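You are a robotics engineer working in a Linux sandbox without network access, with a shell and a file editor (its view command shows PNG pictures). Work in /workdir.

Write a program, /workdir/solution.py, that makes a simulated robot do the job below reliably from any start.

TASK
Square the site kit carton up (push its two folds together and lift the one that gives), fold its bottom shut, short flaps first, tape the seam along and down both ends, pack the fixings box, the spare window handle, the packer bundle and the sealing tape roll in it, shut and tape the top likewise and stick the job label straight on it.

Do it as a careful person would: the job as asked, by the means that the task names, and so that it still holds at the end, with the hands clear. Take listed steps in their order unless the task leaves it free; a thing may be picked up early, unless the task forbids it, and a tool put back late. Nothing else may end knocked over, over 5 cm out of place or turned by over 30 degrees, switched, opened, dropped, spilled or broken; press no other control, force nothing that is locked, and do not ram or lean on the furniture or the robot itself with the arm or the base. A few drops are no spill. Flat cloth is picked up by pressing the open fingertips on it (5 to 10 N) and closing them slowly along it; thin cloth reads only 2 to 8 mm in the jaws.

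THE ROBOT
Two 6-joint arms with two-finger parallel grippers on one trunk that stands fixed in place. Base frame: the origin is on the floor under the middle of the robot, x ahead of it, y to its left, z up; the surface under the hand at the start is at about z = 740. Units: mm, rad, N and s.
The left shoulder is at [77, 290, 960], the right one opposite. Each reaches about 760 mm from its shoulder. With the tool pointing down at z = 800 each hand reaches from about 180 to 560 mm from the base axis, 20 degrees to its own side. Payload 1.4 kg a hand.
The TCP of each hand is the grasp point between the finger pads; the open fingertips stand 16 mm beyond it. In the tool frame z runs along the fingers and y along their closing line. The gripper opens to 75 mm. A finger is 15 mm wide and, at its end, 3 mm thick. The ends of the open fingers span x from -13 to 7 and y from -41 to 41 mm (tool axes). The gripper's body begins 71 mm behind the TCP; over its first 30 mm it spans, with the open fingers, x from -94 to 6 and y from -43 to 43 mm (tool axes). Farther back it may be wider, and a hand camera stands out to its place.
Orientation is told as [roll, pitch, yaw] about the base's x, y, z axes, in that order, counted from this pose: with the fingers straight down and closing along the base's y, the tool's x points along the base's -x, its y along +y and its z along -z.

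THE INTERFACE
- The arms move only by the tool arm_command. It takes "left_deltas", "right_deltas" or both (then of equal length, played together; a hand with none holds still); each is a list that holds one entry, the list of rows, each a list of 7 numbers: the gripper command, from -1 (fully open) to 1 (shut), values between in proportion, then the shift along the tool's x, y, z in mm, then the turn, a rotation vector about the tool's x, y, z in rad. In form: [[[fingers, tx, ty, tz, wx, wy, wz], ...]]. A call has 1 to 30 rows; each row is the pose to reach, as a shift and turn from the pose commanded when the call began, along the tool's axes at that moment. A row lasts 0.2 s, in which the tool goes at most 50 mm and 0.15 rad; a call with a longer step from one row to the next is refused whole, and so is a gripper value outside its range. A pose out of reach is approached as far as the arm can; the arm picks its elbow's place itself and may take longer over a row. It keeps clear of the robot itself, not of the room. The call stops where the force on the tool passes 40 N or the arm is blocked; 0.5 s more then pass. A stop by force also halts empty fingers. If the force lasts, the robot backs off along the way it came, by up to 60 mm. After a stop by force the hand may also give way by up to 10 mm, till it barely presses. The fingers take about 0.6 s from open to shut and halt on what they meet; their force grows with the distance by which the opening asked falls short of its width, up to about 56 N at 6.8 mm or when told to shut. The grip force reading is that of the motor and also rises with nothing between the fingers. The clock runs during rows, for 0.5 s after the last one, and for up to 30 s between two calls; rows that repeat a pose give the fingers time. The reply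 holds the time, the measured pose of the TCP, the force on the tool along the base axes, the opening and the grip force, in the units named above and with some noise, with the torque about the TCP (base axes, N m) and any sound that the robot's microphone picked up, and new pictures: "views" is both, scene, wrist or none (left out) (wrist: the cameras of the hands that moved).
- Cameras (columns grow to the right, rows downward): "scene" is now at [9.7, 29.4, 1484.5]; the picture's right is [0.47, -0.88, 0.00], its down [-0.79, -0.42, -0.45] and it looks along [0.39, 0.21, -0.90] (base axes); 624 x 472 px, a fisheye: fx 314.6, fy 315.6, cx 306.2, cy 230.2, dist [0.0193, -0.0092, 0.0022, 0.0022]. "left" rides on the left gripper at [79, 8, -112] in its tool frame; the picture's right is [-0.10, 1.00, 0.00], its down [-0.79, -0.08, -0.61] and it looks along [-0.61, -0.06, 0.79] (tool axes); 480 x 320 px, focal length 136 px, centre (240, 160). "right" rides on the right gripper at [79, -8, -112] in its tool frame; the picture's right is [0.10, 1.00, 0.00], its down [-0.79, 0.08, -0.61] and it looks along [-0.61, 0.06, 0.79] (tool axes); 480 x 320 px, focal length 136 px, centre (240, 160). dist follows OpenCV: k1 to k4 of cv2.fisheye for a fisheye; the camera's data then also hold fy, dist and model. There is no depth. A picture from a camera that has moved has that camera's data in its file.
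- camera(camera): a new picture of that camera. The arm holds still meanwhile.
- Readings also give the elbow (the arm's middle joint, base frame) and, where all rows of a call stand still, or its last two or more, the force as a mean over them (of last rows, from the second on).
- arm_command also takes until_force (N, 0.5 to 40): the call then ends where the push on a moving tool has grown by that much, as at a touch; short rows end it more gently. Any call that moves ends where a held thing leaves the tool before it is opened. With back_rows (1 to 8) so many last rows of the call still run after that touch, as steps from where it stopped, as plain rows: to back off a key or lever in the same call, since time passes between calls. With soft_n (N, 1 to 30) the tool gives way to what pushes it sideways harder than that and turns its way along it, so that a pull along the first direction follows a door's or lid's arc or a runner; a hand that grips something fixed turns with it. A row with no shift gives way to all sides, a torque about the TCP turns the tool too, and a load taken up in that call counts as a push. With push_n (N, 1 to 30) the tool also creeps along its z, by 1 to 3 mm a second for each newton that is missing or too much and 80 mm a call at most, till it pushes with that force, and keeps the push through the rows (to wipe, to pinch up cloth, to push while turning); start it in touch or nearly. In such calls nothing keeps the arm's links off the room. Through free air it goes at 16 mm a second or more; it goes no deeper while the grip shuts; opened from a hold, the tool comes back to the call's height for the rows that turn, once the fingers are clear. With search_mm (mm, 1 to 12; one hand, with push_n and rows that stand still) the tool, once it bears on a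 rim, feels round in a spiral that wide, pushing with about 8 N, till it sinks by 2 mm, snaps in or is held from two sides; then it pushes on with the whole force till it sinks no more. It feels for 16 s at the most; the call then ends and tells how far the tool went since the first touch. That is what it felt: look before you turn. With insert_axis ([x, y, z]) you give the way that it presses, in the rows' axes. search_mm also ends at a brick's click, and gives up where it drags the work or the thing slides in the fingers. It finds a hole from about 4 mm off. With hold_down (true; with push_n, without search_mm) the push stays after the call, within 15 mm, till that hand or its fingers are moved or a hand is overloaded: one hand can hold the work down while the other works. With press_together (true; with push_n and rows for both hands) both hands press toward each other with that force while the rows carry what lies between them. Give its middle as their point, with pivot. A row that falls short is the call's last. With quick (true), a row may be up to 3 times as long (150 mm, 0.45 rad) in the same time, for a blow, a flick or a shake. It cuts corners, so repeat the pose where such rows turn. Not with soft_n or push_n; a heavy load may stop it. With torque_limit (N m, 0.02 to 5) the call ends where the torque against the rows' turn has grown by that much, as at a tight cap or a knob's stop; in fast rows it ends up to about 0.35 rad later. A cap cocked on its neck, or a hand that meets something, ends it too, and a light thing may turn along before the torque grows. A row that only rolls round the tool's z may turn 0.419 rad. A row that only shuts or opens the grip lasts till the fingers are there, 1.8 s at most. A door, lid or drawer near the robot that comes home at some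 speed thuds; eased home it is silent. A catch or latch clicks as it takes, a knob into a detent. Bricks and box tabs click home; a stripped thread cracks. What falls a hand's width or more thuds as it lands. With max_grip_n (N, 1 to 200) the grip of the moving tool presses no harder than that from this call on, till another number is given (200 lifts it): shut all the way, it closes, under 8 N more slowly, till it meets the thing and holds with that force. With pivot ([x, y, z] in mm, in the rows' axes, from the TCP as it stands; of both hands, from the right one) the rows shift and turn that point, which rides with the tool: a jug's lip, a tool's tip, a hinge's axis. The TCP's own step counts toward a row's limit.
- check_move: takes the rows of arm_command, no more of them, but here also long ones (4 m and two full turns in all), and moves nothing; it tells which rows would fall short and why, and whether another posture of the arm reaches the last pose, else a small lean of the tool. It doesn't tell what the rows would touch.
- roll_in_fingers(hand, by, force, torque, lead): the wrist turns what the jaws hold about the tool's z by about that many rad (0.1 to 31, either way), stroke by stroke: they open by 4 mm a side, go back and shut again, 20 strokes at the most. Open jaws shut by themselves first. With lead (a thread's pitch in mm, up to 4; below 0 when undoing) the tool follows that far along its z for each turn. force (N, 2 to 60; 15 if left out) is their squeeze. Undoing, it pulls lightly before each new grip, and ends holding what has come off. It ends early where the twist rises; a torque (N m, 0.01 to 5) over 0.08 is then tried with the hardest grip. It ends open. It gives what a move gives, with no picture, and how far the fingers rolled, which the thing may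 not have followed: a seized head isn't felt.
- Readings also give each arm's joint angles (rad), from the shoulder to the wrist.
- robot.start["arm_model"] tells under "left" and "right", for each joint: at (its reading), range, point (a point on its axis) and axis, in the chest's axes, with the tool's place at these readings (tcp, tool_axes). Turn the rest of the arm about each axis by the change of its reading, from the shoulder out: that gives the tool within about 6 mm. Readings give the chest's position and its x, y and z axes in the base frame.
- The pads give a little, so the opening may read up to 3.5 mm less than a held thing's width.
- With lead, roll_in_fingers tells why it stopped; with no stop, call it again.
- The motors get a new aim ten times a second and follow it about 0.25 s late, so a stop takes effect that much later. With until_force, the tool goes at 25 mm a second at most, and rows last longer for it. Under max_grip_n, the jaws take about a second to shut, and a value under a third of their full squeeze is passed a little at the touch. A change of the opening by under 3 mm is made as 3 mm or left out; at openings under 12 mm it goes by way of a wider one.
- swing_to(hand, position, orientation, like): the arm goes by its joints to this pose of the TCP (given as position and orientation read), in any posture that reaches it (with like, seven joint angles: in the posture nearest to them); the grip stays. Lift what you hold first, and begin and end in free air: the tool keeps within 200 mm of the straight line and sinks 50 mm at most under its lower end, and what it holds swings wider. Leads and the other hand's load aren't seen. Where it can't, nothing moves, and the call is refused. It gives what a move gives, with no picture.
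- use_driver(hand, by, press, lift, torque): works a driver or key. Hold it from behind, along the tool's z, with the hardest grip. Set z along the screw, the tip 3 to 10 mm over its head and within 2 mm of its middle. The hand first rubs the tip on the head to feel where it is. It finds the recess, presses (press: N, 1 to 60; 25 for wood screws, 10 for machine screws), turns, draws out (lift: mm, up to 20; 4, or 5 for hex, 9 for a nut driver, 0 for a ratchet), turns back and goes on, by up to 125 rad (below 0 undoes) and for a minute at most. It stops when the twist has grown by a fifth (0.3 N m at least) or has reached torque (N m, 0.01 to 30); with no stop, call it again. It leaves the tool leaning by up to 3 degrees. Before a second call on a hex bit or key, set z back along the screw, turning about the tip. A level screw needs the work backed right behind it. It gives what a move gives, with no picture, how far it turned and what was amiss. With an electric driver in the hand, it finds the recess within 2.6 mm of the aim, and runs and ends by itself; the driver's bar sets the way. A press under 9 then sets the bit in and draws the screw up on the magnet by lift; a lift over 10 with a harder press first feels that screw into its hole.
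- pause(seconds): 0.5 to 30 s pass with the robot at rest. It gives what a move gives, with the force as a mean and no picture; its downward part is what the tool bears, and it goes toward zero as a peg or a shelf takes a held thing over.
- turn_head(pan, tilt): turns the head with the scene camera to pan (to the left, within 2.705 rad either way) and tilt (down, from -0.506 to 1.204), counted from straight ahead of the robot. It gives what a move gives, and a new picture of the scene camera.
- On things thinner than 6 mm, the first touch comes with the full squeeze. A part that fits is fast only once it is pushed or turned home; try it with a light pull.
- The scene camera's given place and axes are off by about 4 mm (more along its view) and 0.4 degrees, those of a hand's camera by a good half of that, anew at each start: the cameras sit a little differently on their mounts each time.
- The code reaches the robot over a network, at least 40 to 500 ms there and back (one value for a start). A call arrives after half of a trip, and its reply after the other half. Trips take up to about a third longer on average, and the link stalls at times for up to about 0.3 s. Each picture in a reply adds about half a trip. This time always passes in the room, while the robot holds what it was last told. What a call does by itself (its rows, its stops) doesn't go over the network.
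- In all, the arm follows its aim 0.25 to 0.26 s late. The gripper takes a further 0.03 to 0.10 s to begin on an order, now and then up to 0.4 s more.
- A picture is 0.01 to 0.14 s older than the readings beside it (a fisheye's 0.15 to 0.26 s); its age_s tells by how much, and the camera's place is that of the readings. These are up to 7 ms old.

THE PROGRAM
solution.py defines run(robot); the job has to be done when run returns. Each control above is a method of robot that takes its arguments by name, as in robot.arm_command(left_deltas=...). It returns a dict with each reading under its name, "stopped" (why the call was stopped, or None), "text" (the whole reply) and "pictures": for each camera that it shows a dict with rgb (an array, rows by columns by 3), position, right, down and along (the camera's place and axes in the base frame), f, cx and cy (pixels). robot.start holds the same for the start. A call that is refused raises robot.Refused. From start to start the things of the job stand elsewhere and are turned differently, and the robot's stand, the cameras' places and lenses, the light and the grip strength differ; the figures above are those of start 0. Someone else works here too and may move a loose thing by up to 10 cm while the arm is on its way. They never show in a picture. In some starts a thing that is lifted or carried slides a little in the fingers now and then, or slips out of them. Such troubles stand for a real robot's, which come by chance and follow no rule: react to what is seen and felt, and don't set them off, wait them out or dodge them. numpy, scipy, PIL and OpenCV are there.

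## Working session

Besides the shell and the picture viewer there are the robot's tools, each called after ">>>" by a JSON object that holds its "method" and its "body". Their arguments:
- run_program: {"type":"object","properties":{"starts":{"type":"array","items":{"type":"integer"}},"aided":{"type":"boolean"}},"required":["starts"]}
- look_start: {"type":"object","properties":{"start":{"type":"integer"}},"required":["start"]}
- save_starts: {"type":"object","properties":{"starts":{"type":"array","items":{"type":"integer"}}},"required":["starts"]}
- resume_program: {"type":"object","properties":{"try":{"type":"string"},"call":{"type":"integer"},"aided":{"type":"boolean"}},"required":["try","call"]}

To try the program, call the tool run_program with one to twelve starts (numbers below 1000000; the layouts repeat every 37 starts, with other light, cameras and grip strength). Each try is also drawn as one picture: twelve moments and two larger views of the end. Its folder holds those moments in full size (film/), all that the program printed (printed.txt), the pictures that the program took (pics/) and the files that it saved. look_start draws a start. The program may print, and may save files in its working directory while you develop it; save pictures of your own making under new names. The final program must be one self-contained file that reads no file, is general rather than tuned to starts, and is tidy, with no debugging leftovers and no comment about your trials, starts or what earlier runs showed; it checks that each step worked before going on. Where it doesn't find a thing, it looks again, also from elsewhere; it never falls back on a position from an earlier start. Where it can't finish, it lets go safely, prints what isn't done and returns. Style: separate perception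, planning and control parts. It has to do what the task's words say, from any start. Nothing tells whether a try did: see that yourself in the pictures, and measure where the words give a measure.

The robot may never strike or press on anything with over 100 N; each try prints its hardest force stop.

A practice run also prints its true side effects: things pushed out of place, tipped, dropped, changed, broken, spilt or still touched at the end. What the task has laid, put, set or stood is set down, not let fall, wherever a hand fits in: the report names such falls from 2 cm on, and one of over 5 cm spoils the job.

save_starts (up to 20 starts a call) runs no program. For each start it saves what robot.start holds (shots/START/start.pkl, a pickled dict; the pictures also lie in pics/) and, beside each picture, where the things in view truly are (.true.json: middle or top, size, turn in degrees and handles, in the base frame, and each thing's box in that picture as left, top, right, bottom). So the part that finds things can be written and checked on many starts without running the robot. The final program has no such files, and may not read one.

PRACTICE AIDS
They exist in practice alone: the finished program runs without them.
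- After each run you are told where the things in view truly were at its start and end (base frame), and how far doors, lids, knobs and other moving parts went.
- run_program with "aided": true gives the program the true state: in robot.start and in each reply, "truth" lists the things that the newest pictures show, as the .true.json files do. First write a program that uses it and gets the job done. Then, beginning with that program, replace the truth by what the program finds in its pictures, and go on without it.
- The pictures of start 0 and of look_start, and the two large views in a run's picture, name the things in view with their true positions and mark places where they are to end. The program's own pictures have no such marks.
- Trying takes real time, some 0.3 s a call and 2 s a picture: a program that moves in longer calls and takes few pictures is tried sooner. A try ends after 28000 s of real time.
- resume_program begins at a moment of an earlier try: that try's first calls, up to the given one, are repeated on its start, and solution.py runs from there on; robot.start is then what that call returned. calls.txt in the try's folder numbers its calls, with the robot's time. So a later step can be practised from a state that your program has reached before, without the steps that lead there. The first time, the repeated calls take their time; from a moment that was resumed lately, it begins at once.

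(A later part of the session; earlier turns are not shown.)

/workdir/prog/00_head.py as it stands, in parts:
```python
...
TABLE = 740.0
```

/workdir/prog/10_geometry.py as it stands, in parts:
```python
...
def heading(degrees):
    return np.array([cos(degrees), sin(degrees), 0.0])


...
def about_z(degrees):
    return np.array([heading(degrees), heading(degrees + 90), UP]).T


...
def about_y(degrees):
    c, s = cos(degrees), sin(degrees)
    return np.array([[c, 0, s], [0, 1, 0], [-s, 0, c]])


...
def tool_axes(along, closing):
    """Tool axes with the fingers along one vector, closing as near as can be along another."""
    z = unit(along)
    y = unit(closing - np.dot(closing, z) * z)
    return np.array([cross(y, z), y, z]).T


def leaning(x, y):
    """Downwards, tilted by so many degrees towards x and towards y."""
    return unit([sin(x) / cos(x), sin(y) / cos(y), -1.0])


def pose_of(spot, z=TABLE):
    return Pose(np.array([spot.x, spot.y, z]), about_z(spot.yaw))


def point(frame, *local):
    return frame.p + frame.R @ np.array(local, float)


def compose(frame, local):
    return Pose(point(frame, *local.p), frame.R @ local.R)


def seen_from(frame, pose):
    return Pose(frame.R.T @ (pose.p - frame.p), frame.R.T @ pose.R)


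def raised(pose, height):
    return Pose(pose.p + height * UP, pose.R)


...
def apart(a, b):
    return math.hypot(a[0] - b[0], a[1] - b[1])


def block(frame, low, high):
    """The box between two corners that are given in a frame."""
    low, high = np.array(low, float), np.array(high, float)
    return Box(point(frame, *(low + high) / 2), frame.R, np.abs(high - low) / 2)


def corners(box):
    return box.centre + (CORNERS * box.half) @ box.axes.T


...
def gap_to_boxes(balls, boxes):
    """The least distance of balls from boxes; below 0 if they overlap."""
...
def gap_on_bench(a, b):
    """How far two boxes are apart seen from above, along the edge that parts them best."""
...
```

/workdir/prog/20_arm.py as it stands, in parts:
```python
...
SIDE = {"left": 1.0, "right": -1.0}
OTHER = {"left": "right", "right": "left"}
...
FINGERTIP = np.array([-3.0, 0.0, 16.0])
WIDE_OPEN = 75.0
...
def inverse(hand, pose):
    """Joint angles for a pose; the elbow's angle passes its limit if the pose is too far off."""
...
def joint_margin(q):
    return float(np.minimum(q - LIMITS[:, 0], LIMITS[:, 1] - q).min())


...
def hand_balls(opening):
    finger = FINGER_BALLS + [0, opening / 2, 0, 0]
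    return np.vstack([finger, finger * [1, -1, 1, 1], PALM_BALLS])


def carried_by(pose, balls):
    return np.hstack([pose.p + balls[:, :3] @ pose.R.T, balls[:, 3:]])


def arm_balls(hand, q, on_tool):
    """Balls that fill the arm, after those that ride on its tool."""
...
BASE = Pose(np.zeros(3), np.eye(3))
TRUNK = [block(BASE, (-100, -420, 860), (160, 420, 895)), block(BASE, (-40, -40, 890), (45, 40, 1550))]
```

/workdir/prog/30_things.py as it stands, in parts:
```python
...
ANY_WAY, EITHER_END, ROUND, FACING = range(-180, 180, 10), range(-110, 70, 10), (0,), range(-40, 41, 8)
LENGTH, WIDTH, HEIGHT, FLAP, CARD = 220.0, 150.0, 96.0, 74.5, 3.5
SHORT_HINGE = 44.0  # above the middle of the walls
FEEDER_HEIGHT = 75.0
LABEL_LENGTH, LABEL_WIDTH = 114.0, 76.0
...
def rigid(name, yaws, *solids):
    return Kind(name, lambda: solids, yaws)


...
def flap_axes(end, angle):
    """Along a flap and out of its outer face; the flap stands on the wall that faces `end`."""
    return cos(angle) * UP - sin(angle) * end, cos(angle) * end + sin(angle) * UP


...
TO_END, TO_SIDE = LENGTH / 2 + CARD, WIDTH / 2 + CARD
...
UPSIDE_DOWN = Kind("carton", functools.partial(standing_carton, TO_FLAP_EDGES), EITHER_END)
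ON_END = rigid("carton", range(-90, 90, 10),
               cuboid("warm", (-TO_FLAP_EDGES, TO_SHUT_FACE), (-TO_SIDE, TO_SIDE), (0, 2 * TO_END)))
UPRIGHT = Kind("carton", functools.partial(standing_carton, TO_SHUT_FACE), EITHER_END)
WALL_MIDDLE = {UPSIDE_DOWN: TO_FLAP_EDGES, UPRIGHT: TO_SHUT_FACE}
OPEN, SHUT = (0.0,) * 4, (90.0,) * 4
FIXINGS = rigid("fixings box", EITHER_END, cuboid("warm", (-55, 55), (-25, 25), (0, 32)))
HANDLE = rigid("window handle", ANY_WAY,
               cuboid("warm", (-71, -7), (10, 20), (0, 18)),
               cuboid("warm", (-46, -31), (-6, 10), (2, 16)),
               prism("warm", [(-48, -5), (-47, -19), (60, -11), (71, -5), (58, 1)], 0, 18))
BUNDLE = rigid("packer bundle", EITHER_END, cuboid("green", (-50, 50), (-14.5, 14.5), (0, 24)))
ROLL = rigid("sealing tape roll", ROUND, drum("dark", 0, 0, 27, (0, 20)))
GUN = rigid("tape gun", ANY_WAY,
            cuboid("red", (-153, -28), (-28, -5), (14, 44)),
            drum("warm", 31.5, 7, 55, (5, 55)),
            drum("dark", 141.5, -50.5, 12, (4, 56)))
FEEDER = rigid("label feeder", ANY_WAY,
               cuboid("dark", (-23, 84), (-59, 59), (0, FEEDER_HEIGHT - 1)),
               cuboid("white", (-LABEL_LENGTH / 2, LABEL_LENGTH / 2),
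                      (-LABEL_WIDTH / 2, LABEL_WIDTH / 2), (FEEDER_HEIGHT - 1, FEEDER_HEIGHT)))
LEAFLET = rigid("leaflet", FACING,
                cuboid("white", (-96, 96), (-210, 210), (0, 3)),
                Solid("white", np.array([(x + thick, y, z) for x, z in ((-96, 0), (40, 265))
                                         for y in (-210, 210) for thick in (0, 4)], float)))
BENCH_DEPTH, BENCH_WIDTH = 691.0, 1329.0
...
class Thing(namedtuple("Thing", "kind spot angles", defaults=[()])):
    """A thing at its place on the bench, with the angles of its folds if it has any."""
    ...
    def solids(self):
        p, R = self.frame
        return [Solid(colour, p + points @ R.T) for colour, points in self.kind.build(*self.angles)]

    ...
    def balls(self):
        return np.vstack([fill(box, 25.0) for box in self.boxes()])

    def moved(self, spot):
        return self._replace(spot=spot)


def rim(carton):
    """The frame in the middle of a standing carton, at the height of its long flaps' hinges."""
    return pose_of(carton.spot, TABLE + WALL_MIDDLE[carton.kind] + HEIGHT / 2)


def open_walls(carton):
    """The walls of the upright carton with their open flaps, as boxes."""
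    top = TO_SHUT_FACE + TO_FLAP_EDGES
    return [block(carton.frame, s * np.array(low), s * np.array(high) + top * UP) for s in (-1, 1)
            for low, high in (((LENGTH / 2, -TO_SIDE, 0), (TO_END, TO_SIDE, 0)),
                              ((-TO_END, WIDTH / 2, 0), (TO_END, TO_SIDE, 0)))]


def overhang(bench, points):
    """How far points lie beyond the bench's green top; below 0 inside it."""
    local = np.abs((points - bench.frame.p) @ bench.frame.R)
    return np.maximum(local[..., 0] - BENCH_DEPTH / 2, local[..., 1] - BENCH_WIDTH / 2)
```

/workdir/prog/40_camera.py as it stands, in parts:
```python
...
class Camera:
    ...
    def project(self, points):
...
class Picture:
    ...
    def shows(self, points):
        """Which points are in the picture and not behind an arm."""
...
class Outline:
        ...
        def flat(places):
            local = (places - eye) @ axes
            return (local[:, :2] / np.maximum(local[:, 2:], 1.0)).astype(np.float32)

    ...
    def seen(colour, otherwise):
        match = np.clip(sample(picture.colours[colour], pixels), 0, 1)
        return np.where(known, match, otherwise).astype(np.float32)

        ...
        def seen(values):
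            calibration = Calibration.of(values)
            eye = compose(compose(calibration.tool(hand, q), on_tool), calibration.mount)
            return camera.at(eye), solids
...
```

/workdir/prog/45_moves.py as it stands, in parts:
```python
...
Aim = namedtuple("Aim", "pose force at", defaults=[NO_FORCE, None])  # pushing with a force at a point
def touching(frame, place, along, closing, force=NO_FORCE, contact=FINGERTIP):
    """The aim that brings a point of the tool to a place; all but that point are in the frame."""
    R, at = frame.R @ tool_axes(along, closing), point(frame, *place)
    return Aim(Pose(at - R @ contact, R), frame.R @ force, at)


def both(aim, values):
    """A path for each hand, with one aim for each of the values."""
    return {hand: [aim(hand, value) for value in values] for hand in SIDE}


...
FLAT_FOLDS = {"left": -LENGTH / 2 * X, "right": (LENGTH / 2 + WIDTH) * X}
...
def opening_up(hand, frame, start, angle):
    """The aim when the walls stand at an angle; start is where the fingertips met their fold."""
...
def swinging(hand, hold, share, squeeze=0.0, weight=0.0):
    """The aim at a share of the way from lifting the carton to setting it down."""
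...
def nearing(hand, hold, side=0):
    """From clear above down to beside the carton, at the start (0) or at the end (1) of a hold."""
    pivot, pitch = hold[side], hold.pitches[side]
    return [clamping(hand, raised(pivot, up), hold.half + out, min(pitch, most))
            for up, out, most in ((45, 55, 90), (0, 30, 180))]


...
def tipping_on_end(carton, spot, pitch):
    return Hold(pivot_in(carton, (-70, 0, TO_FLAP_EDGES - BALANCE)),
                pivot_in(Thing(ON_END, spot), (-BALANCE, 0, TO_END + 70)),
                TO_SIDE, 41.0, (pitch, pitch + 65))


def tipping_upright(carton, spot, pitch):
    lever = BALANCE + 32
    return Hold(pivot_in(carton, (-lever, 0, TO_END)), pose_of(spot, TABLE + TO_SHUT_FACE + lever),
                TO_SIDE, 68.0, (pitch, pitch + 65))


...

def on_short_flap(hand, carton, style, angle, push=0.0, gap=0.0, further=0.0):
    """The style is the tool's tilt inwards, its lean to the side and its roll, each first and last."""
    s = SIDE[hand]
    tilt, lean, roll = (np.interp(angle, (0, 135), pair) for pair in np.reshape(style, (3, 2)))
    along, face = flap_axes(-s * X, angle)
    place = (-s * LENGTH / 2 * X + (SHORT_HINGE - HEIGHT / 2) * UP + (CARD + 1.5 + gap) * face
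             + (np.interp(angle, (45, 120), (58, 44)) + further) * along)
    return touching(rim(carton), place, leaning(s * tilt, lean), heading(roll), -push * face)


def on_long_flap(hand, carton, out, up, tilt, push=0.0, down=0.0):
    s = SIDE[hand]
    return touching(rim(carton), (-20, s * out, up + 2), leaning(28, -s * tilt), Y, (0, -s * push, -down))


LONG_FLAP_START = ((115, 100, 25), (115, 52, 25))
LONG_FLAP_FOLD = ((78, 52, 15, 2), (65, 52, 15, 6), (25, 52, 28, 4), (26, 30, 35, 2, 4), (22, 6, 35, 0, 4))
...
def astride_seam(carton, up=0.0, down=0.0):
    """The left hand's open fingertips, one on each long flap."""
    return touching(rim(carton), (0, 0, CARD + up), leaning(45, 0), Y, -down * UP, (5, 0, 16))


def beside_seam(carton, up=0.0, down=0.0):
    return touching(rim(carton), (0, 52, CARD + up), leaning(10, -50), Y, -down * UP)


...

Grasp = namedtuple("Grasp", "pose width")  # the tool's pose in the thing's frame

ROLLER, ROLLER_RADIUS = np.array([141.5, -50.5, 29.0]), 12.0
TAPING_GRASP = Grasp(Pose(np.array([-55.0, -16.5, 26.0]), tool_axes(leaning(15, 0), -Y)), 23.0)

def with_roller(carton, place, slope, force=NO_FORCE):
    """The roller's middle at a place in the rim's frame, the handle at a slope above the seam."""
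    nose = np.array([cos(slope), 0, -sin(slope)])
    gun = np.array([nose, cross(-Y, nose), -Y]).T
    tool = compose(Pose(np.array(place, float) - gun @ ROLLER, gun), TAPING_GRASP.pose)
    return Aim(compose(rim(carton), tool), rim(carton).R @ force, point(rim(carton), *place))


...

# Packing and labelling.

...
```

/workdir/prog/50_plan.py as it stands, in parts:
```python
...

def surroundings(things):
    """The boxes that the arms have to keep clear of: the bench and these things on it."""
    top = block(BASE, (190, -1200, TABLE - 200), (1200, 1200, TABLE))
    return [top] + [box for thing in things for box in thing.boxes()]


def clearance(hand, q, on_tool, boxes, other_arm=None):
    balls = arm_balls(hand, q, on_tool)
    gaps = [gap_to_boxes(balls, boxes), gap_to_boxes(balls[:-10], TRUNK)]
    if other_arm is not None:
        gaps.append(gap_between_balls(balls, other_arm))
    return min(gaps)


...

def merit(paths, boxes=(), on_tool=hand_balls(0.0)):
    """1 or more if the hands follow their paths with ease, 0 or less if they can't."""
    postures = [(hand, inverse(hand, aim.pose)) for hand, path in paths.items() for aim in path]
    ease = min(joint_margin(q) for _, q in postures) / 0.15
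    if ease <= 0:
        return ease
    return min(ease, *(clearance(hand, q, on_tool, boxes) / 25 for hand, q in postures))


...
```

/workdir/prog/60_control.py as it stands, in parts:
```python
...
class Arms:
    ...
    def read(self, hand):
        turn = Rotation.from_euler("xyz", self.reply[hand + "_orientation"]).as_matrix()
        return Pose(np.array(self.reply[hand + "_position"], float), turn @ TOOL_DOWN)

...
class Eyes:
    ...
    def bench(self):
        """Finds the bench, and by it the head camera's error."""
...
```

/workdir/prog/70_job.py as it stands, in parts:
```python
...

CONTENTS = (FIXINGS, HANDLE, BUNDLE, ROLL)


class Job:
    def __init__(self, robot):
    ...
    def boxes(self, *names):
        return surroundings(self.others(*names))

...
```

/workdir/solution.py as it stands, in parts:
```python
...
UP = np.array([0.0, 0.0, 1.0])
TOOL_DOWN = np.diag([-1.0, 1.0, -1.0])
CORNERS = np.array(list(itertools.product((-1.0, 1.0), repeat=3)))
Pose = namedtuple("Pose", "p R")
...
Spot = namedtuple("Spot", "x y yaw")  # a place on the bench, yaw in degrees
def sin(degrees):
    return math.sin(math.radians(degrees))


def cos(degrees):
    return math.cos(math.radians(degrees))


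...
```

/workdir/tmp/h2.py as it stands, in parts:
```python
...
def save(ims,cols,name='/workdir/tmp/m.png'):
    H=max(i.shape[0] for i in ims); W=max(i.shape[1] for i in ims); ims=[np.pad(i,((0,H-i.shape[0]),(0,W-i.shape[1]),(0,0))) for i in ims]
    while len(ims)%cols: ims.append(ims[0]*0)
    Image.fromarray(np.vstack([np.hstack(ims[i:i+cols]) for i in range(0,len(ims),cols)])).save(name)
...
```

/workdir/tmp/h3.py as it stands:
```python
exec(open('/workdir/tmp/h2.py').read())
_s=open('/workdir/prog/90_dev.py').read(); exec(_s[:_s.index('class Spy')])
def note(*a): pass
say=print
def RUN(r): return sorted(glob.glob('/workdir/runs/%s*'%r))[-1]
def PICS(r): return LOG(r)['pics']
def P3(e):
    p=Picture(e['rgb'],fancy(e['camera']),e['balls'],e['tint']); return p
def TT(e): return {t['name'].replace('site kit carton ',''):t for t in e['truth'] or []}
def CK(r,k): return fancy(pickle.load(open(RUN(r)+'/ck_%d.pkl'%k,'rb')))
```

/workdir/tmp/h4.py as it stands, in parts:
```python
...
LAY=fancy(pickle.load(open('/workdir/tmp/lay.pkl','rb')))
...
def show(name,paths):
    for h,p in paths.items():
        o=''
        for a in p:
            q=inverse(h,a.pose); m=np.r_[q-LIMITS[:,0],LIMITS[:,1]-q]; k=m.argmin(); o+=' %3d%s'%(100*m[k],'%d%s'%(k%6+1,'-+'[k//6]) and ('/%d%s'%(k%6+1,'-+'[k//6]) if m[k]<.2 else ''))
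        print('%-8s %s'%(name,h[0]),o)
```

```bash
cd /workdir && python3 - <<'E'
f='/workdir/prog/45_moves.py'
s=open(f).read()
a=s.index('def on_short_flap'); b=s.index('def on_long_flap')
s=s[:a]+'''def on_short_flap(hand, carton, angle, push=0.0, gap=0.0, further=0.0):
    """The left hand has the near flap, the right hand the far one."""
    end, share = -SIDE[hand] * X, min(angle / 135, 1)
    along, face = flap_axes(end, angle)
    place = (LENGTH / 2 * end + (SHORT_HINGE - HEIGHT / 2) * UP + (CARD + 1.5 + gap) * face
             + (np.interp(angle, (45, 120), (58, 44)) + further) * along)
    if hand == "left":
        return touching(rim(carton), place, leaning(40 - 23 * share, 0), Y, -push * face,
                        (-9, 0, 16))
    return touching(rim(carton), place + 22 * Y, leaning(-10 * share, 35 - 11 * share),
                    heading(180 + 45 * share), -push * face)


'''+s[b:]
a=s.index('# Packing and labelling')
s=s[:a]+'''# Picking things up. For each: its width, where it may be gripped, and the hardest grip it takes.

Grip = namedtuple("Grip", "width xs y force weight")
GRIPS = {FIXINGS: Grip(50.0, (0, -18, 18, -36, 36), 0.0, 20.0, 1.5),
         HANDLE: Grip(13.0, (18,), -8.0, 45.0, 1.5),
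         BUNDLE: Grip(29.0, (0, -18, 18, -34, 34), 0.0, 25.0, 0.6),
         ROLL: Grip(54.0, (0,), 0.0, 18.0, 0.4),
         GUN: Grip(23.0, (-62,), -16.5, 200.0, 5.3)}


def grasps(kind):
    """Poses of the tool in a thing's frame, the most upright and central first."""
    grip = GRIPS[kind]
    for tilt, x, turn in itertools.product((0, -9, 9, -18, 18, -28, 28, -40, 40), grip.xs, (0, 180)):
        R = about_y(tilt) @ about_z(turn) @ TOOL_DOWN
        lowest = min((R @ (edge, 0, 16))[2] for edge in (-13, 7))
        yield Pose(np.array([x, grip.y, (8.0 if kind is GUN else 5.0) - lowest]), R)


FLOOR = 2 * CARD + 0.5
LANES = {FIXINGS: (-17, 0), HANDLE: (33, 0), BUNDLE: (28, 18), ROLL: (-12, 32)}  # across, height


def berths(carton, kind, side):
    """Where a thing may lie in the carton: the bundle on the handle, the roll on the box."""
    across, height = LANES[kind]
    return [compose(carton.frame, Pose(np.array([x, side * across, FLOOR + height]), about_z(90 - 90 * side)))
            for x in (0, -6, 6, -12, 12, -18, 18, -25, 25) if abs(x) < 13 or not height]


# Dragging: the fingertips press on a thing and slide it over the bench.

def pressing_on(spot, press, up=0.0, down=0.0):
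    """Press is the pose of the tool in the thing's frame."""
    pose = raised(compose(pose_of(spot), press), up)
    return Aim(pose, -down * UP, point(pose, *FINGERTIP))


# Labelling: one hand pinches the label's free end and lays it, the other presses it on.

Pinch = namedtuple("Pinch", "hand turn roll target")
LABEL_PEEL = ((0, 0, 10), (0, 16, 10), (7, 46, 10), (7, 96, 10))  # along, up, tilt
LABEL_LAY = ((9, 80, 5), (9, 45, 5), (6, 30, 12), (2, 16, 20), (0, 8, 26))


def label_frame(feeder):
    return pose_of(feeder.spot, TABLE + FEEDER_HEIGHT)


def label_places(carton):
    """On either long flap, half way along it, and either way round."""
    return [compose(rim(carton), Pose(np.array([0, y, CARD]), about_z(yaw)))
            for y in (33, -33) for yaw in (0, 180)]


def pinching(pinch, frame, x, up, tilt, back=0.0):
    """The jaws above and below the free end of a label that would lie in that frame."""
    along = cos(tilt) * heading(pinch.turn) - sin(tilt) * UP
    place = np.array([x - LABEL_LENGTH / 2, -22 * sin(pinch.turn), up]) - back * along
    return touching(frame, place, along, pinch.roll * UP, contact=np.zeros(3))


def on_label(hand, carton, place, up=0.0, down=0.0):
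    local = rim(carton).R.T @ (place - rim(carton).p)
    return touching(rim(carton), local + up * UP, leaning(8, -35 * SIDE[hand]), Y, -down * UP)
'''
s=s.replace('''Grasp = namedtuple("Grasp", "pose width")  # the tool's pose in the thing's frame

''','').replace('TAPING_GRASP = Grasp(Pose(np.array([-55.0, -16.5, 26.0]), tool_axes(leaning(15, 0), -Y)), 23.0)','TAPING_GRASP = Pose(np.array([-55.0, -16.5, 26.0]), tool_axes(leaning(15, 0), -Y))').replace('TAPING_GRASP.pose','TAPING_GRASP')
open(f,'w').write(s)
f='/workdir/prog/50_plan.py'
s=open(f).read()
s=s.replace('''def surroundings(things):
    """The boxes that the arms have to keep clear of: the bench and these things on it."""
    top = block(BASE, (190, -1200, TABLE - 200), (1200, 1200, TABLE))
    return [top] + [box for thing in things for box in thing.boxes()]
''','''def boxes_of(things):
    return [box for thing in things for box in thing.boxes()]


def bench_top(leeway=0.0):
    return [block(BASE, (190, -1200, TABLE - 200), (1200, 1200, TABLE - leeway))]
''')
a=s.index('def merit(')
s=s[:a]+'''SHUT_HAND = hand_balls(0.0)
Choice = namedtuple("Choice", "merit option")


def merit(paths, boxes=(), on_tool=SHUT_HAND, room=25.0):
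    """1 or more if the hands can follow their paths with ease, 0 or less if they can't."""
    postures = [(hand, inverse(hand, aim.pose)) for hand, path in paths.items() for aim in path]
    ease = min(joint_margin(q) for _, q in postures) / 0.15
    if ease <= 0:
        return ease
    return min(ease, *(clearance(hand, q, on_tool, boxes) / room for hand, q in postures))


def choose(options, merits, enough=1.0):
    """The first option whose merits are all enough, else the one whose worst merit is best."""
    best = Choice(0.0, None)
    for option in options:
        worst = math.inf
        for value in merits(option):
            worst = min(worst, value)
            if worst <= best.merit:
                break
        if worst > best.merit:
            best = Choice(worst, option)
        if best.merit >= enough:
            break
    return best


def swept(paths, on_tool=SHUT_HAND):
    return np.vstack([arm_balls(hand, inverse(hand, aim.pose), on_tool)
                      for hand, path in paths.items() for aim in path])


def joined(*parts):
    return {hand: [aim for paths in parts for aim in paths.get(hand, ())] for hand in SIDE}


def carried(thing, grasp):
    """The balls of a thing as they ride on a tool that holds it."""
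    return carried_by(seen_from(grasp, BASE), thing.moved(Spot(0, 0, 0)).balls() - (0, 0, TABLE, 0))


def standing_room(thing, boxes, bench, spill, room=30.0):
    """Merit of a place: clear of the boxes, and at most `spill` beyond the bench's edge."""
    points = np.vstack([solid.points for solid in thing.solids()])
    gaps = [gap_on_bench(own, box) for own in thing.boxes() for box in boxes]
    return min(1 + (spill - overhang(bench, points).max()) / 10, min(gaps, default=99) / room)


def squaring_paths(flat):
    def aim(hand, angle):
        return opening_up(hand, flat.frame, FLAT_FOLDS[hand] - 15 * SIDE[hand] * X * (angle == 0), angle)
    return both(aim, (0, 30, 60, 100, 120, 143))


def hold_paths(hold):
    return {hand: nearing(hand, hold) + nearing(hand, hold, 1)
            + [swinging(hand, hold, share) for share in (0, 0.3, 0.5, 0.7, 1)] for hand in SIDE}


def short_flap_paths(carton):
    return both(lambda hand, angle: on_short_flap(hand, carton, angle, gap=20 * (angle == 0)), (0, 70, 138))


def long_flap_paths(carton):
    ways = (*LONG_FLAP_START, LONG_FLAP_FOLD[1], LONG_FLAP_FOLD[-1])
    return joined(both(lambda hand, way: on_long_flap(hand, carton, *way), ways),
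                  {"left": [astride_seam(carton, 70), astride_seam(carton), beside_seam(carton)]})


def taping_paths(carton):
    end, top = TO_END + ROLLER_RADIUS, CARD + ROLLER_RADIUS
    return {"right": [with_roller(carton, (x, 0, z), slope) for x, z, slope in (
        (end + 25, top + 15, 85), (end + 25, top - 60, 88), (78, top, 84), (0, top, 60),
        (-55, top, 43), (-end - 20, top, 43), (-end, top - 60, 43), (-end, top - 60, 62))]}


def label_paths(pinch, feeder):
    frame = label_frame(feeder)
    return {pinch.hand: [pinching(pinch, frame, *LABEL_PEEL[0], back=50)]
            + [pinching(pinch, frame, *way) for way in LABEL_PEEL[::3]]}


def laying_paths(pinch, carton):
    return {pinch.hand: [pinching(pinch, pinch.target, *LABEL_LAY[0]),
                         pinching(pinch, pinch.target, *LABEL_LAY[-1]),
                         pinching(pinch, pinch.target, *LABEL_LAY[-1], back=55)],
            OTHER[pinch.hand]: [on_label(OTHER[pinch.hand], carton, point(pinch.target, 35, 0, 0), 40)]}


Transfer = namedtuple("Transfer", "hand thing grasp target")


def grip_paths(hand, frame, grasp, height):
    pose = compose(frame, grasp)
    return {hand: [Aim(pose), Aim(raised(pose, height))]}


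def alike(thing):
    """The thing, turned in each way that it looks the same."""
    step = {ROUND: 20, EITHER_END: 180}.get(thing.kind.yaws, 360)
    return [thing.moved(thing.spot._replace(yaw=thing.spot.yaw + turn)) for turn in range(0, 360, step)]


class Planner:
    """Chooses places, holds and grasps among the things as they were last seen."""

    def __init__(self, bench, things):
        self.bench, self.things = bench, things
        self.front = bench.spot.x - BENCH_DEPTH / 2

    def obstacles(self, *but):
        return boxes_of(thing for name, thing in self.things.items() if name not in but)

    def fixed(self):
        return self.obstacles("carton", *(kind.name for kind in CONTENTS))

    def grid(self, xs, ys, yaws, near):
        spots = [Spot(*spot) for spot in itertools.product(xs, ys, yaws)]
        return sorted(spots, key=lambda spot: apart(spot, near) + 2 * abs(spot.yaw - near.yaw))

    def transfer(self, thing, targets, walls=(), options=None, hands=tuple(SIDE)):
        """How to take a thing to one of some frames, which may lie between walls."""
        around = self.obstacles(thing.kind.name) + bench_top(8)
        there = self.obstacles(thing.kind.name, "carton") + list(walls) + bench_top(8) if walls else around
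        width = GRIPS[thing.kind].width
        wide, narrow = hand_balls(min(width + 20, WIDE_OPEN)), hand_balls(width + 6)
        best = Choice(0.0, None)
        for grasp, hand in itertools.product(options or grasps(thing.kind), hands):
            pick = choose(alike(thing), lambda turned: [
                merit(grip_paths(hand, turned.frame, grasp, 55), around, wide, 8)])
            if pick.merit > best.merit:
                place = choose(targets, lambda target: [merit(grip_paths(
                    hand, target, grasp, TABLE + 195 - target.p[2] if walls else 45), there, narrow, 6)])
                if min(pick.merit, place.merit) > best.merit:
                    best = Choice(min(pick.merit, place.merit),
                                  Transfer(hand, pick.option, grasp, place.option))
            if best.merit >= 1:
                break
        return best

    def packing_ease(self, carton):
        walls, hand = open_walls(carton), hand_balls(GRIPS[FIXINGS].width + 6)
        return choose(itertools.product(SIDE, (0, -9, 9, -18), berths(carton, FIXINGS, 1)), lambda o: [
            merit(grip_paths(o[0], o[2], Pose(np.array([-o[1], 0, 21]), about_y(o[1]) @ TOOL_DOWN), 190),
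                  walls, hand, 6)]).merit

    def labelling(self, carton):
        feeder, others = self.things[FEEDER.name], self.fixed()
        around = boxes_of([carton, self.things[LEAFLET.name]]) + bench_top(8)
        pinches = choose((Pinch(hand, turn, roll, target)
                          for turn in (0, -15, 15, -30, 30, -45, 45, -60, 60) for hand in SIDE
                          for roll in (1, -1) for target in label_places(carton)),
                         lambda pinch: (merit(paths, boxes, room=15) for paths, boxes in (
                             (label_paths(pinch, feeder), ()), (laying_paths(pinch, carton), others),
                             (label_paths(pinch, feeder), around))))
        return pinches

    def flip(self, carton, spot):
        """The two holds that turn the taped carton over, by way of standing on its end."""
        boxes = self.fixed()

        def holds(middle, pitch):
            return (tipping_on_end(carton, middle, pitch), tipping_upright(Thing(ON_END, middle), spot, pitch))

        def merits(option):
            yield from (merit(hold_paths(hold), boxes) for hold in holds(*option))
            on_end = Thing(ON_END, option[0])
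            yield standing_room(on_end, boxes, self.bench, 60)

        middles = self.grid(np.array([0, -25, 25, 50]) + spot.x, (spot.y, spot.y / 2), (spot.yaw / 2, 0), spot)
        return choose(itertools.product((50, 35, 20), middles), merits)

    def work_spot(self):
        """Where the carton is taped and packed."""
        boxes, gun = self.fixed(), np.vstack([carried(self.things[GUN.name], TAPING_GRASP), hand_balls(23)])
        no_gun = self.obstacles("carton", GUN.name, *(kind.name for kind in CONTENTS))

        def merits(spot):
            cartons = [Thing(kind, spot, OPEN) for kind in (UPSIDE_DOWN, UPRIGHT)]
            yield standing_room(cartons[0], boxes, self.bench, 30)
            yield merit(short_flap_paths(cartons[1]), boxes)
            for carton in cartons:
                yield merit(taping_paths(carton), no_gun, gun)
                yield merit(long_flap_paths(carton), boxes)
            yield self.packing_ease(cartons[1])
            yield self.flip(cartons[0], spot).merit
            yield self.labelling(Thing(UPRIGHT, spot, SHUT)).merit

        xs = [x for x in range(330, 481, 15) if x >= self.front + 90][:6]
        return choose(self.grid(xs, range(-180, 121, 20), (-18, -25, -32), Spot(380, -20, -25)), merits)
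'''
open(f,'w').write(s)
f='/workdir/prog/70_job.py'; s=open(f).read(); s=s.replace('CONTENTS = (FIXINGS, HANDLE, BUNDLE, ROLL)\n\n\n','\n').replace('surroundings(self.others(*names))','boxes_of(self.others(*names)) + bench_top()'); open(f,'w').write(s)
f='/workdir/prog/30_things.py'; s=open(f).read(); s=s.replace('GUN = rigid(','CONTENTS = (FIXINGS, HANDLE, BUNDLE, ROLL)\nGUN = rigid('); open(f,'w').write(s)
E
cat > tmp/a.py <<'E'
exec(open('/workdir/tmp/h4.py').read())
for n in range(int(sys.argv[1]),37,2):
    L=LAY[n]; P=Planner(L['bench'],L['things']); t=time.time(); c=P.work_spot(); o=''
    if c.option:
        W=c.option; l=P.labelling(Thing(UPRIGHT,W,SHUT)); f=P.flip(Thing(UPSIDE_DOWN,W,SHUT),W)
        o='%s pack %.1f flip %.1f p%d lab %.1f %s'%(tuple(W),P.packing_ease(Thing(UPRIGHT,W,OPEN)),f.merit,f.option[0] if 0 else f.option[0] if isinstance(f.option[0],int) else 0,l.merit,l.option[:3])
    print(n,'front %d'%P.front,'%.2f'%c.merit,o,'%.1fs'%(time.time()-t),flush=True)
E
sed -i 's/itertools.product((50, 35, 20), middles)/((middle, pitch) for pitch in (50, 35, 20) for middle in middles)/' prog/50_plan.py; sed -i 's/f.option\[0\] if 0 else f.option\[0\] if isinstance(f.option\[0\],int) else 0/f.option[1]/' tmp/a.py
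timeout 560 python3 tmp/a.py 0 > tmp/o1 2>&1 & timeout 560 python3 tmp/a.py 1 > tmp/o2 2>&1; wait; sort -n tmp/o1 tmp/o2
```

```text
0 front 259 0.00  4.1s
1 front 207 0.00  1.9s
2 front 258 0.00  3.6s
3 front 313 0.00  3.1s
4 front 257 0.00  4.0s
5 front 221 0.00  2.0s
6 front 308 0.00  3.8s
7 front 314 0.00  3.4s
8 front 264 0.00  1.2s
9 front 262 0.00  3.5s
10 front 312 0.00  3.2s
11 front 362 0.00  0.4s
12 front 265 0.00  2.9s
13 front 366 0.00  0.4s
14 front 208 0.00  2.0s
15 front 366 0.00  0.4s
16 front 264 0.00  4.0s
17 front 368 0.00  0.4s
18 front 259 0.00  3.9s
19 front 212 0.00  2.1s
20 front 218 0.00  2.2s
21 front 214 0.00  2.0s
22 front 308 0.00  4.2s
23 front 259 0.00  3.5s
24 front 266 0.00  4.2s
25 front 260 0.00  3.5s
26 front 212 0.00  1.8s
27 front 257 0.00  2.9s
28 front 260 0.00  2.9s
29 front 267 0.00  1.7s
30 front 310 0.00  3.8s
31 front 219 0.00  1.9s
32 front 314 0.00  3.5s
33 front 364 0.00  0.5s
34 front 317 0.00  2.6s
35 front 209 0.00  2.2s
36 front 314 0.00  1.3s
```

```bash
cd /workdir && cat > tmp/a.py <<'E'
exec(open('/workdir/tmp/h4.py').read())
L=LAY[0]; P=Planner(L['bench'],L['things']); boxes=P.fixed(); gun=np.vstack([carried(P.things[GUN.name], TAPING_GRASP), hand_balls(23)]); print(len(gun))
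for W in (Spot(380,-20,-25),Spot(420,-20,-25),Spot(460,-20,-25)):
    C=[Thing(k,W,OPEN) for k in (UPSIDE_DOWN,UPRIGHT)]
    print(W,np.round([standing_room(C[0],boxes,P.bench,30),merit(short_flap_paths(C[1]),boxes)]+[merit(taping_paths(c),boxes[3:],gun) for c in C]+[merit(long_flap_paths(c),boxes) for c in C]+[P.packing_ease(C[1]),P.flip(C[0],W).merit,P.labelling(Thing(UPRIGHT,W,SHUT)).merit],2))
    for p in (35,20):
        M=Spot(W.x,0,0); show('t1',hold_paths(tipping_on_end(C[0],M,p))); show('t2',hold_paths(tipping_upright(Thing(ON_END,M),W,p)))
    for h in SIDE:
        print(h,[ '%.1f'%max(merit(grip_paths(h,b,Pose(np.array([-t,0,21]),about_y(t)@TOOL_DOWN),190),open_walls(C[1]),hand_balls(56),6) for b in berths(C[1],FIXINGS,1)) for t in (9,0,-9,-18)])
E
python3 tmp/a.py
```

```text
60
Spot(x=380, y=-20, yaw=-25) [ 2.5  0.6 -2.3 -2.3  3.   1.   1.2  0.   1.1]
t1       l   48  53  48  52  50  73  69  40  60
t1       r    1/3+  -3/3+  48  52   7/3+  41  90  51  60
t2       l   22  15/3+   6/4+  -2/4+  19/3+  69  75  -4/4+   8/4+
t2       r   22  15/3+  57  63  19/3+  45  69  82  69
t1       l   38  37  57  78  32  63  80  70  80
t1       r  -10/3+  -9/3+  57  78   2/3+  28  73  79  80
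t2       l    2/3+   0/4-  20  43   1/4-  47  76  38  52
t2       r    2/3+   0/4-  52  47   1/4-  27  52  68  54
left ['-2.5', '-1.4', '-0.2', '1.2']
right ['0.1', '0.6', '1.2', '1.2']
Spot(x=420, y=-20, yaw=-25) [ 1.8  0.9 -0.7 -0.7  1.9  2.5  1.2  0.   1.4]
t1       l   47  51  41  41  57  71  62  29  49
t1       r    6/3+   4/3+  41  41  15/3+  52  93  41  49
t2       l   36  30 -26/3- -32/3-  33  84  68 -31/4+ -29/3-
t2       r   36  30  73  80  33  59  84  82  83
t1       l   38  44  52  75  49  70  79  63  79
t1       r   -6/3+  -3/4-  52  75   9/4-  37  86  72  79
t2       l   17/3+  13/4- -10/4+  21  14/4-  63  75  19/4+  33
t2       r   17/3+  13/4-  67  64  14/4-  40  66  84  70
left ['-2.8', '-2.1', '-1.4', '0.0']
right ['-0.7', '-0.0', '0.4', '1.2']
Spot(x=460, y=-20, yaw=-25) [ 1.2  0.7  1.   1.  -1.6  1.1  0.   0.   1.4]
t1       l   47  51  31  28  56  70  52  13/4+  35
t1       r   15/3+  15/3+  31  28  26  65  91  28  35
t2       l   51  46 -45/3- -52/3-  49  82  54 -48/3- -48/3-
t2       r   51  46  87  80  49  75  95  81  82
t1       l   37  43  43  66  50  68  77  53  72
t1       r    2/3+   2/4-  43  66  13/4-  49 101  64  72
t2       l   32  25 -38/3- -29/3-  25  79  74 -26/3- -24/3-
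t2       r   32  25  84  81  25  55  81  97  88
left ['-3.7', '-3.0', '-2.2', '-1.4']
right ['-2.1', '-1.7', '-0.3', '0.0']
```

```bash
cd /workdir && cat > tmp/a.py <<'E'
exec(open('/workdir/tmp/h4.py').read())
L=LAY[0]; P=Planner(L['bench'],L['things']); gun=np.vstack([carried(P.things[GUN.name], TAPING_GRASP), hand_balls(23)])
for W in (Spot(340,-20,-25),Spot(380,-20,-25),Spot(380,-120,-25),Spot(380,80,-25),Spot(420,-20,-25),Spot(380,-20,-35)):
  for k in WALL_MIDDLE:
    o=''
    for a in taping_paths(Thing(k,W,OPEN))['right']:
        q=inverse('right',a.pose); B=arm_balls('right',q,gun)[:-10]
        g=[[gap_to_boxes(b[None],[T]) for b in B] for T in TRUNK]; i=np.unravel_index(np.argmin(g),np.shape(g)); o+=' %d(%d,%d)'%(np.min(g),*i)
    print(W,o)
print(B[i[1]])
E
python3 tmp/a.py
```

```text
Spot(x=340, y=-20, yaw=-25)  199(1,65) 202(1,65) 201(1,66) 116(1,60) -13(1,60) -63(1,54) -64(1,61) -3(1,60)
Spot(x=340, y=-20, yaw=-25)  199(1,65) 208(1,65) 199(1,66) 114(0,56) -13(1,60) -63(1,54) -64(1,61) -3(1,60)
Spot(x=380, y=-20, yaw=-25)  205(1,65) 212(1,65) 196(1,65) 135(1,64) 26(1,60) -57(1,60) -39(1,60) 36(1,60)
Spot(x=380, y=-20, yaw=-25)  206(1,65) 220(1,65) 194(1,65) 135(1,64) 26(1,60) -57(1,60) -39(1,60) 27(0,56)
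Spot(x=380, y=-120, yaw=-25)  226(1,65) 235(1,65) 203(1,65) 183(1,52) 60(1,52) -24(1,52) -6(1,52) 67(1,52)
Spot(x=380, y=-120, yaw=-25)  227(1,65) 246(1,65) 204(1,65) 143(0,56) 60(1,52) -24(1,52) -6(1,52) 27(0,56)
Spot(x=380, y=80, yaw=-25)  186(1,65) 192(1,65) 176(1,66) 101(1,64) 8(1,64) -57(1,64) -42(1,64) 16(1,64)
Spot(x=380, y=80, yaw=-25)  187(1,65) 197(1,65) 173(1,65) 101(1,64) 8(1,64) -57(1,64) -42(1,64) 16(1,64)
Spot(x=420, y=-20, yaw=-25)  218(1,65) 226(1,65) 195(1,65) 158(1,64) 67(1,60) -16(1,60) 2(1,60) 76(1,64)
Spot(x=420, y=-20, yaw=-25)  219(1,65) 235(1,65) 195(1,65) 158(1,64) 67(1,60) -16(1,60) 2(1,60) 52(0,56)
Spot(x=380, y=-20, yaw=-35)  200(1,65) 205(1,65) 200(1,66) 114(1,64) 17(1,64) -51(1,64) -38(1,64) 25(1,64)
Spot(x=380, y=-20, yaw=-35)  201(1,65) 211(1,65) 198(1,65) 114(1,64) 17(1,64) -51(1,64) -38(1,64) 25(0,56)
[169.6 -38.9 935.1  16. ]
```

```bash
cd /workdir && ls runs/042*/ runs/042*/film | head -30; python3 - <<'E'
from PIL import Image
import glob
f=glob.glob('/workdir/runs/042*/film.png')[0]; im=Image.open(f); print(im.size); im.thumbnail((1400,1400)); im.save('/workdir/tmp/m.png')
E
```

```text
runs/042_start3/:
calls.txt
ck_along.pkl
ck_cut.pkl
ck_first.pkl
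ck_hold.pkl
ck_ready.pkl
ck_second.pkl
ck_side.pkl
film
film.png
log.pkl
pics
printed.txt
solution.py

runs/042_start3/film:
00_330s.png
01_335s.png
02_357s.png
03_376s.png
04_398s.png
05_400s.png
06_423s.png
07_431s.png
08_435s.png
09_458s.png
10_492s.png
11_505s.png
(1280, 1000)
```

View /workdir/tmp/m.png

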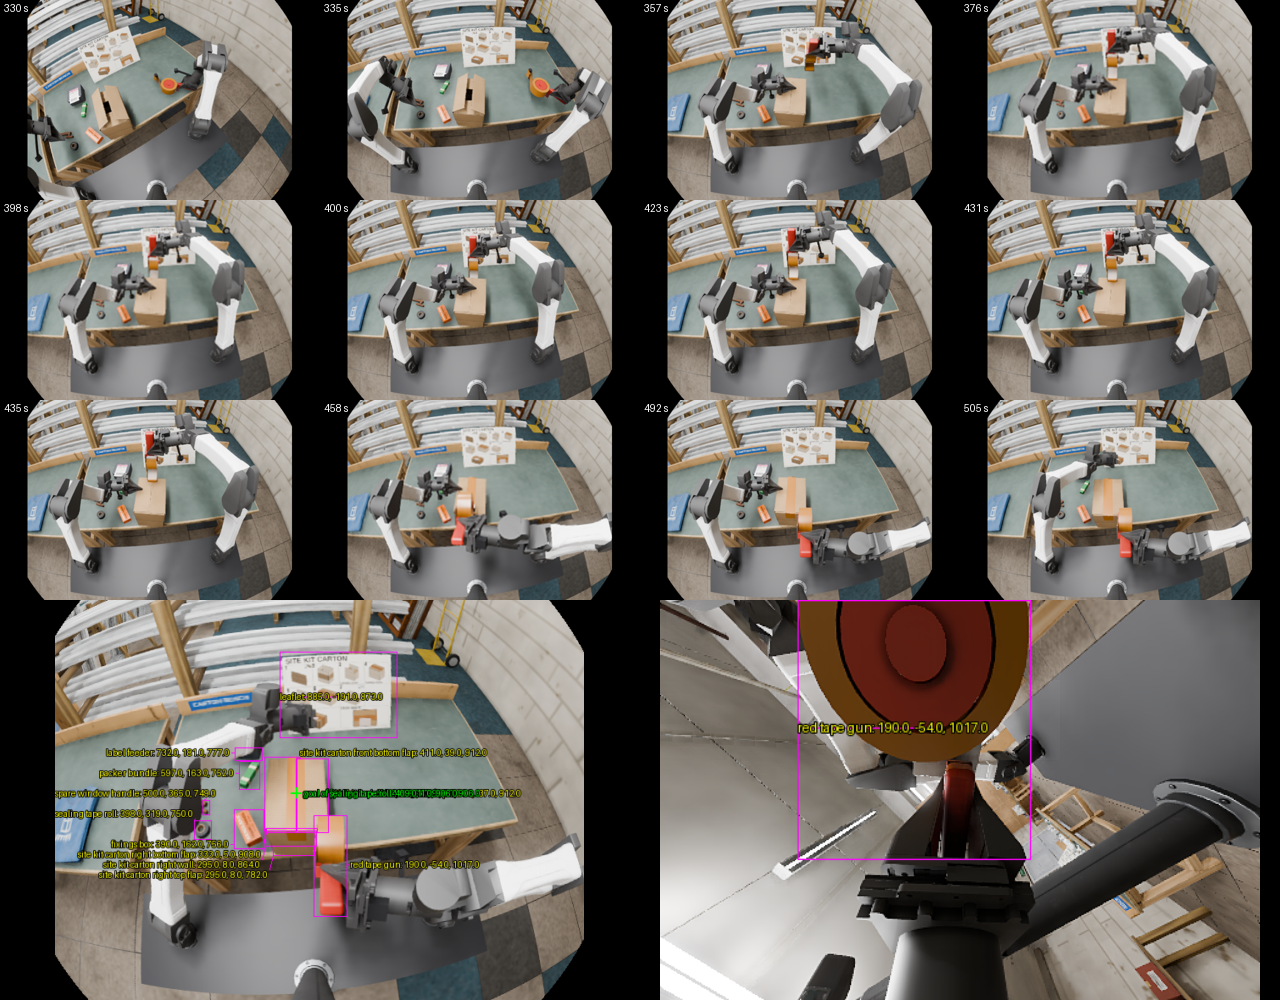

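```bash
cd /workdir && cat > tmp/a.py <<'E'
exec(open('/workdir/tmp/h4.py').read())
P=PICS('052_start105'); ims=[]
for e in P:
    p=P3(e); c=p.camera
    if e is P[1] or (e['cam']!='scene' and p.shows(np.array([[0,0,900.],[0,0,1000]])).all()):
        im=cv2.resize(e['rgb'],None,fx=2,fy=2,interpolation=cv2.INTER_CUBIC)
        for B in TRUNK:
            C=corners(B)
            for i,j in itertools.combinations(range(8),2):
                if np.sum(CORNERS[i]!=CORNERS[j])==1:
                    for Q in np.linspace(C[i],C[j],60):
                        if (Q-c.pose.p)@c.pose.R[:,2]>10: cv2.circle(im,tuple((c.project(Q)*2).astype(int)),1,(0,0,255),-1)
        ims.append(im[-640:,:960] if e is not P[1] else im[-640:,150:1110])
print(len(ims)); save(ims[:4],2)
E
python3 tmp/a.py
```

```text
1
```

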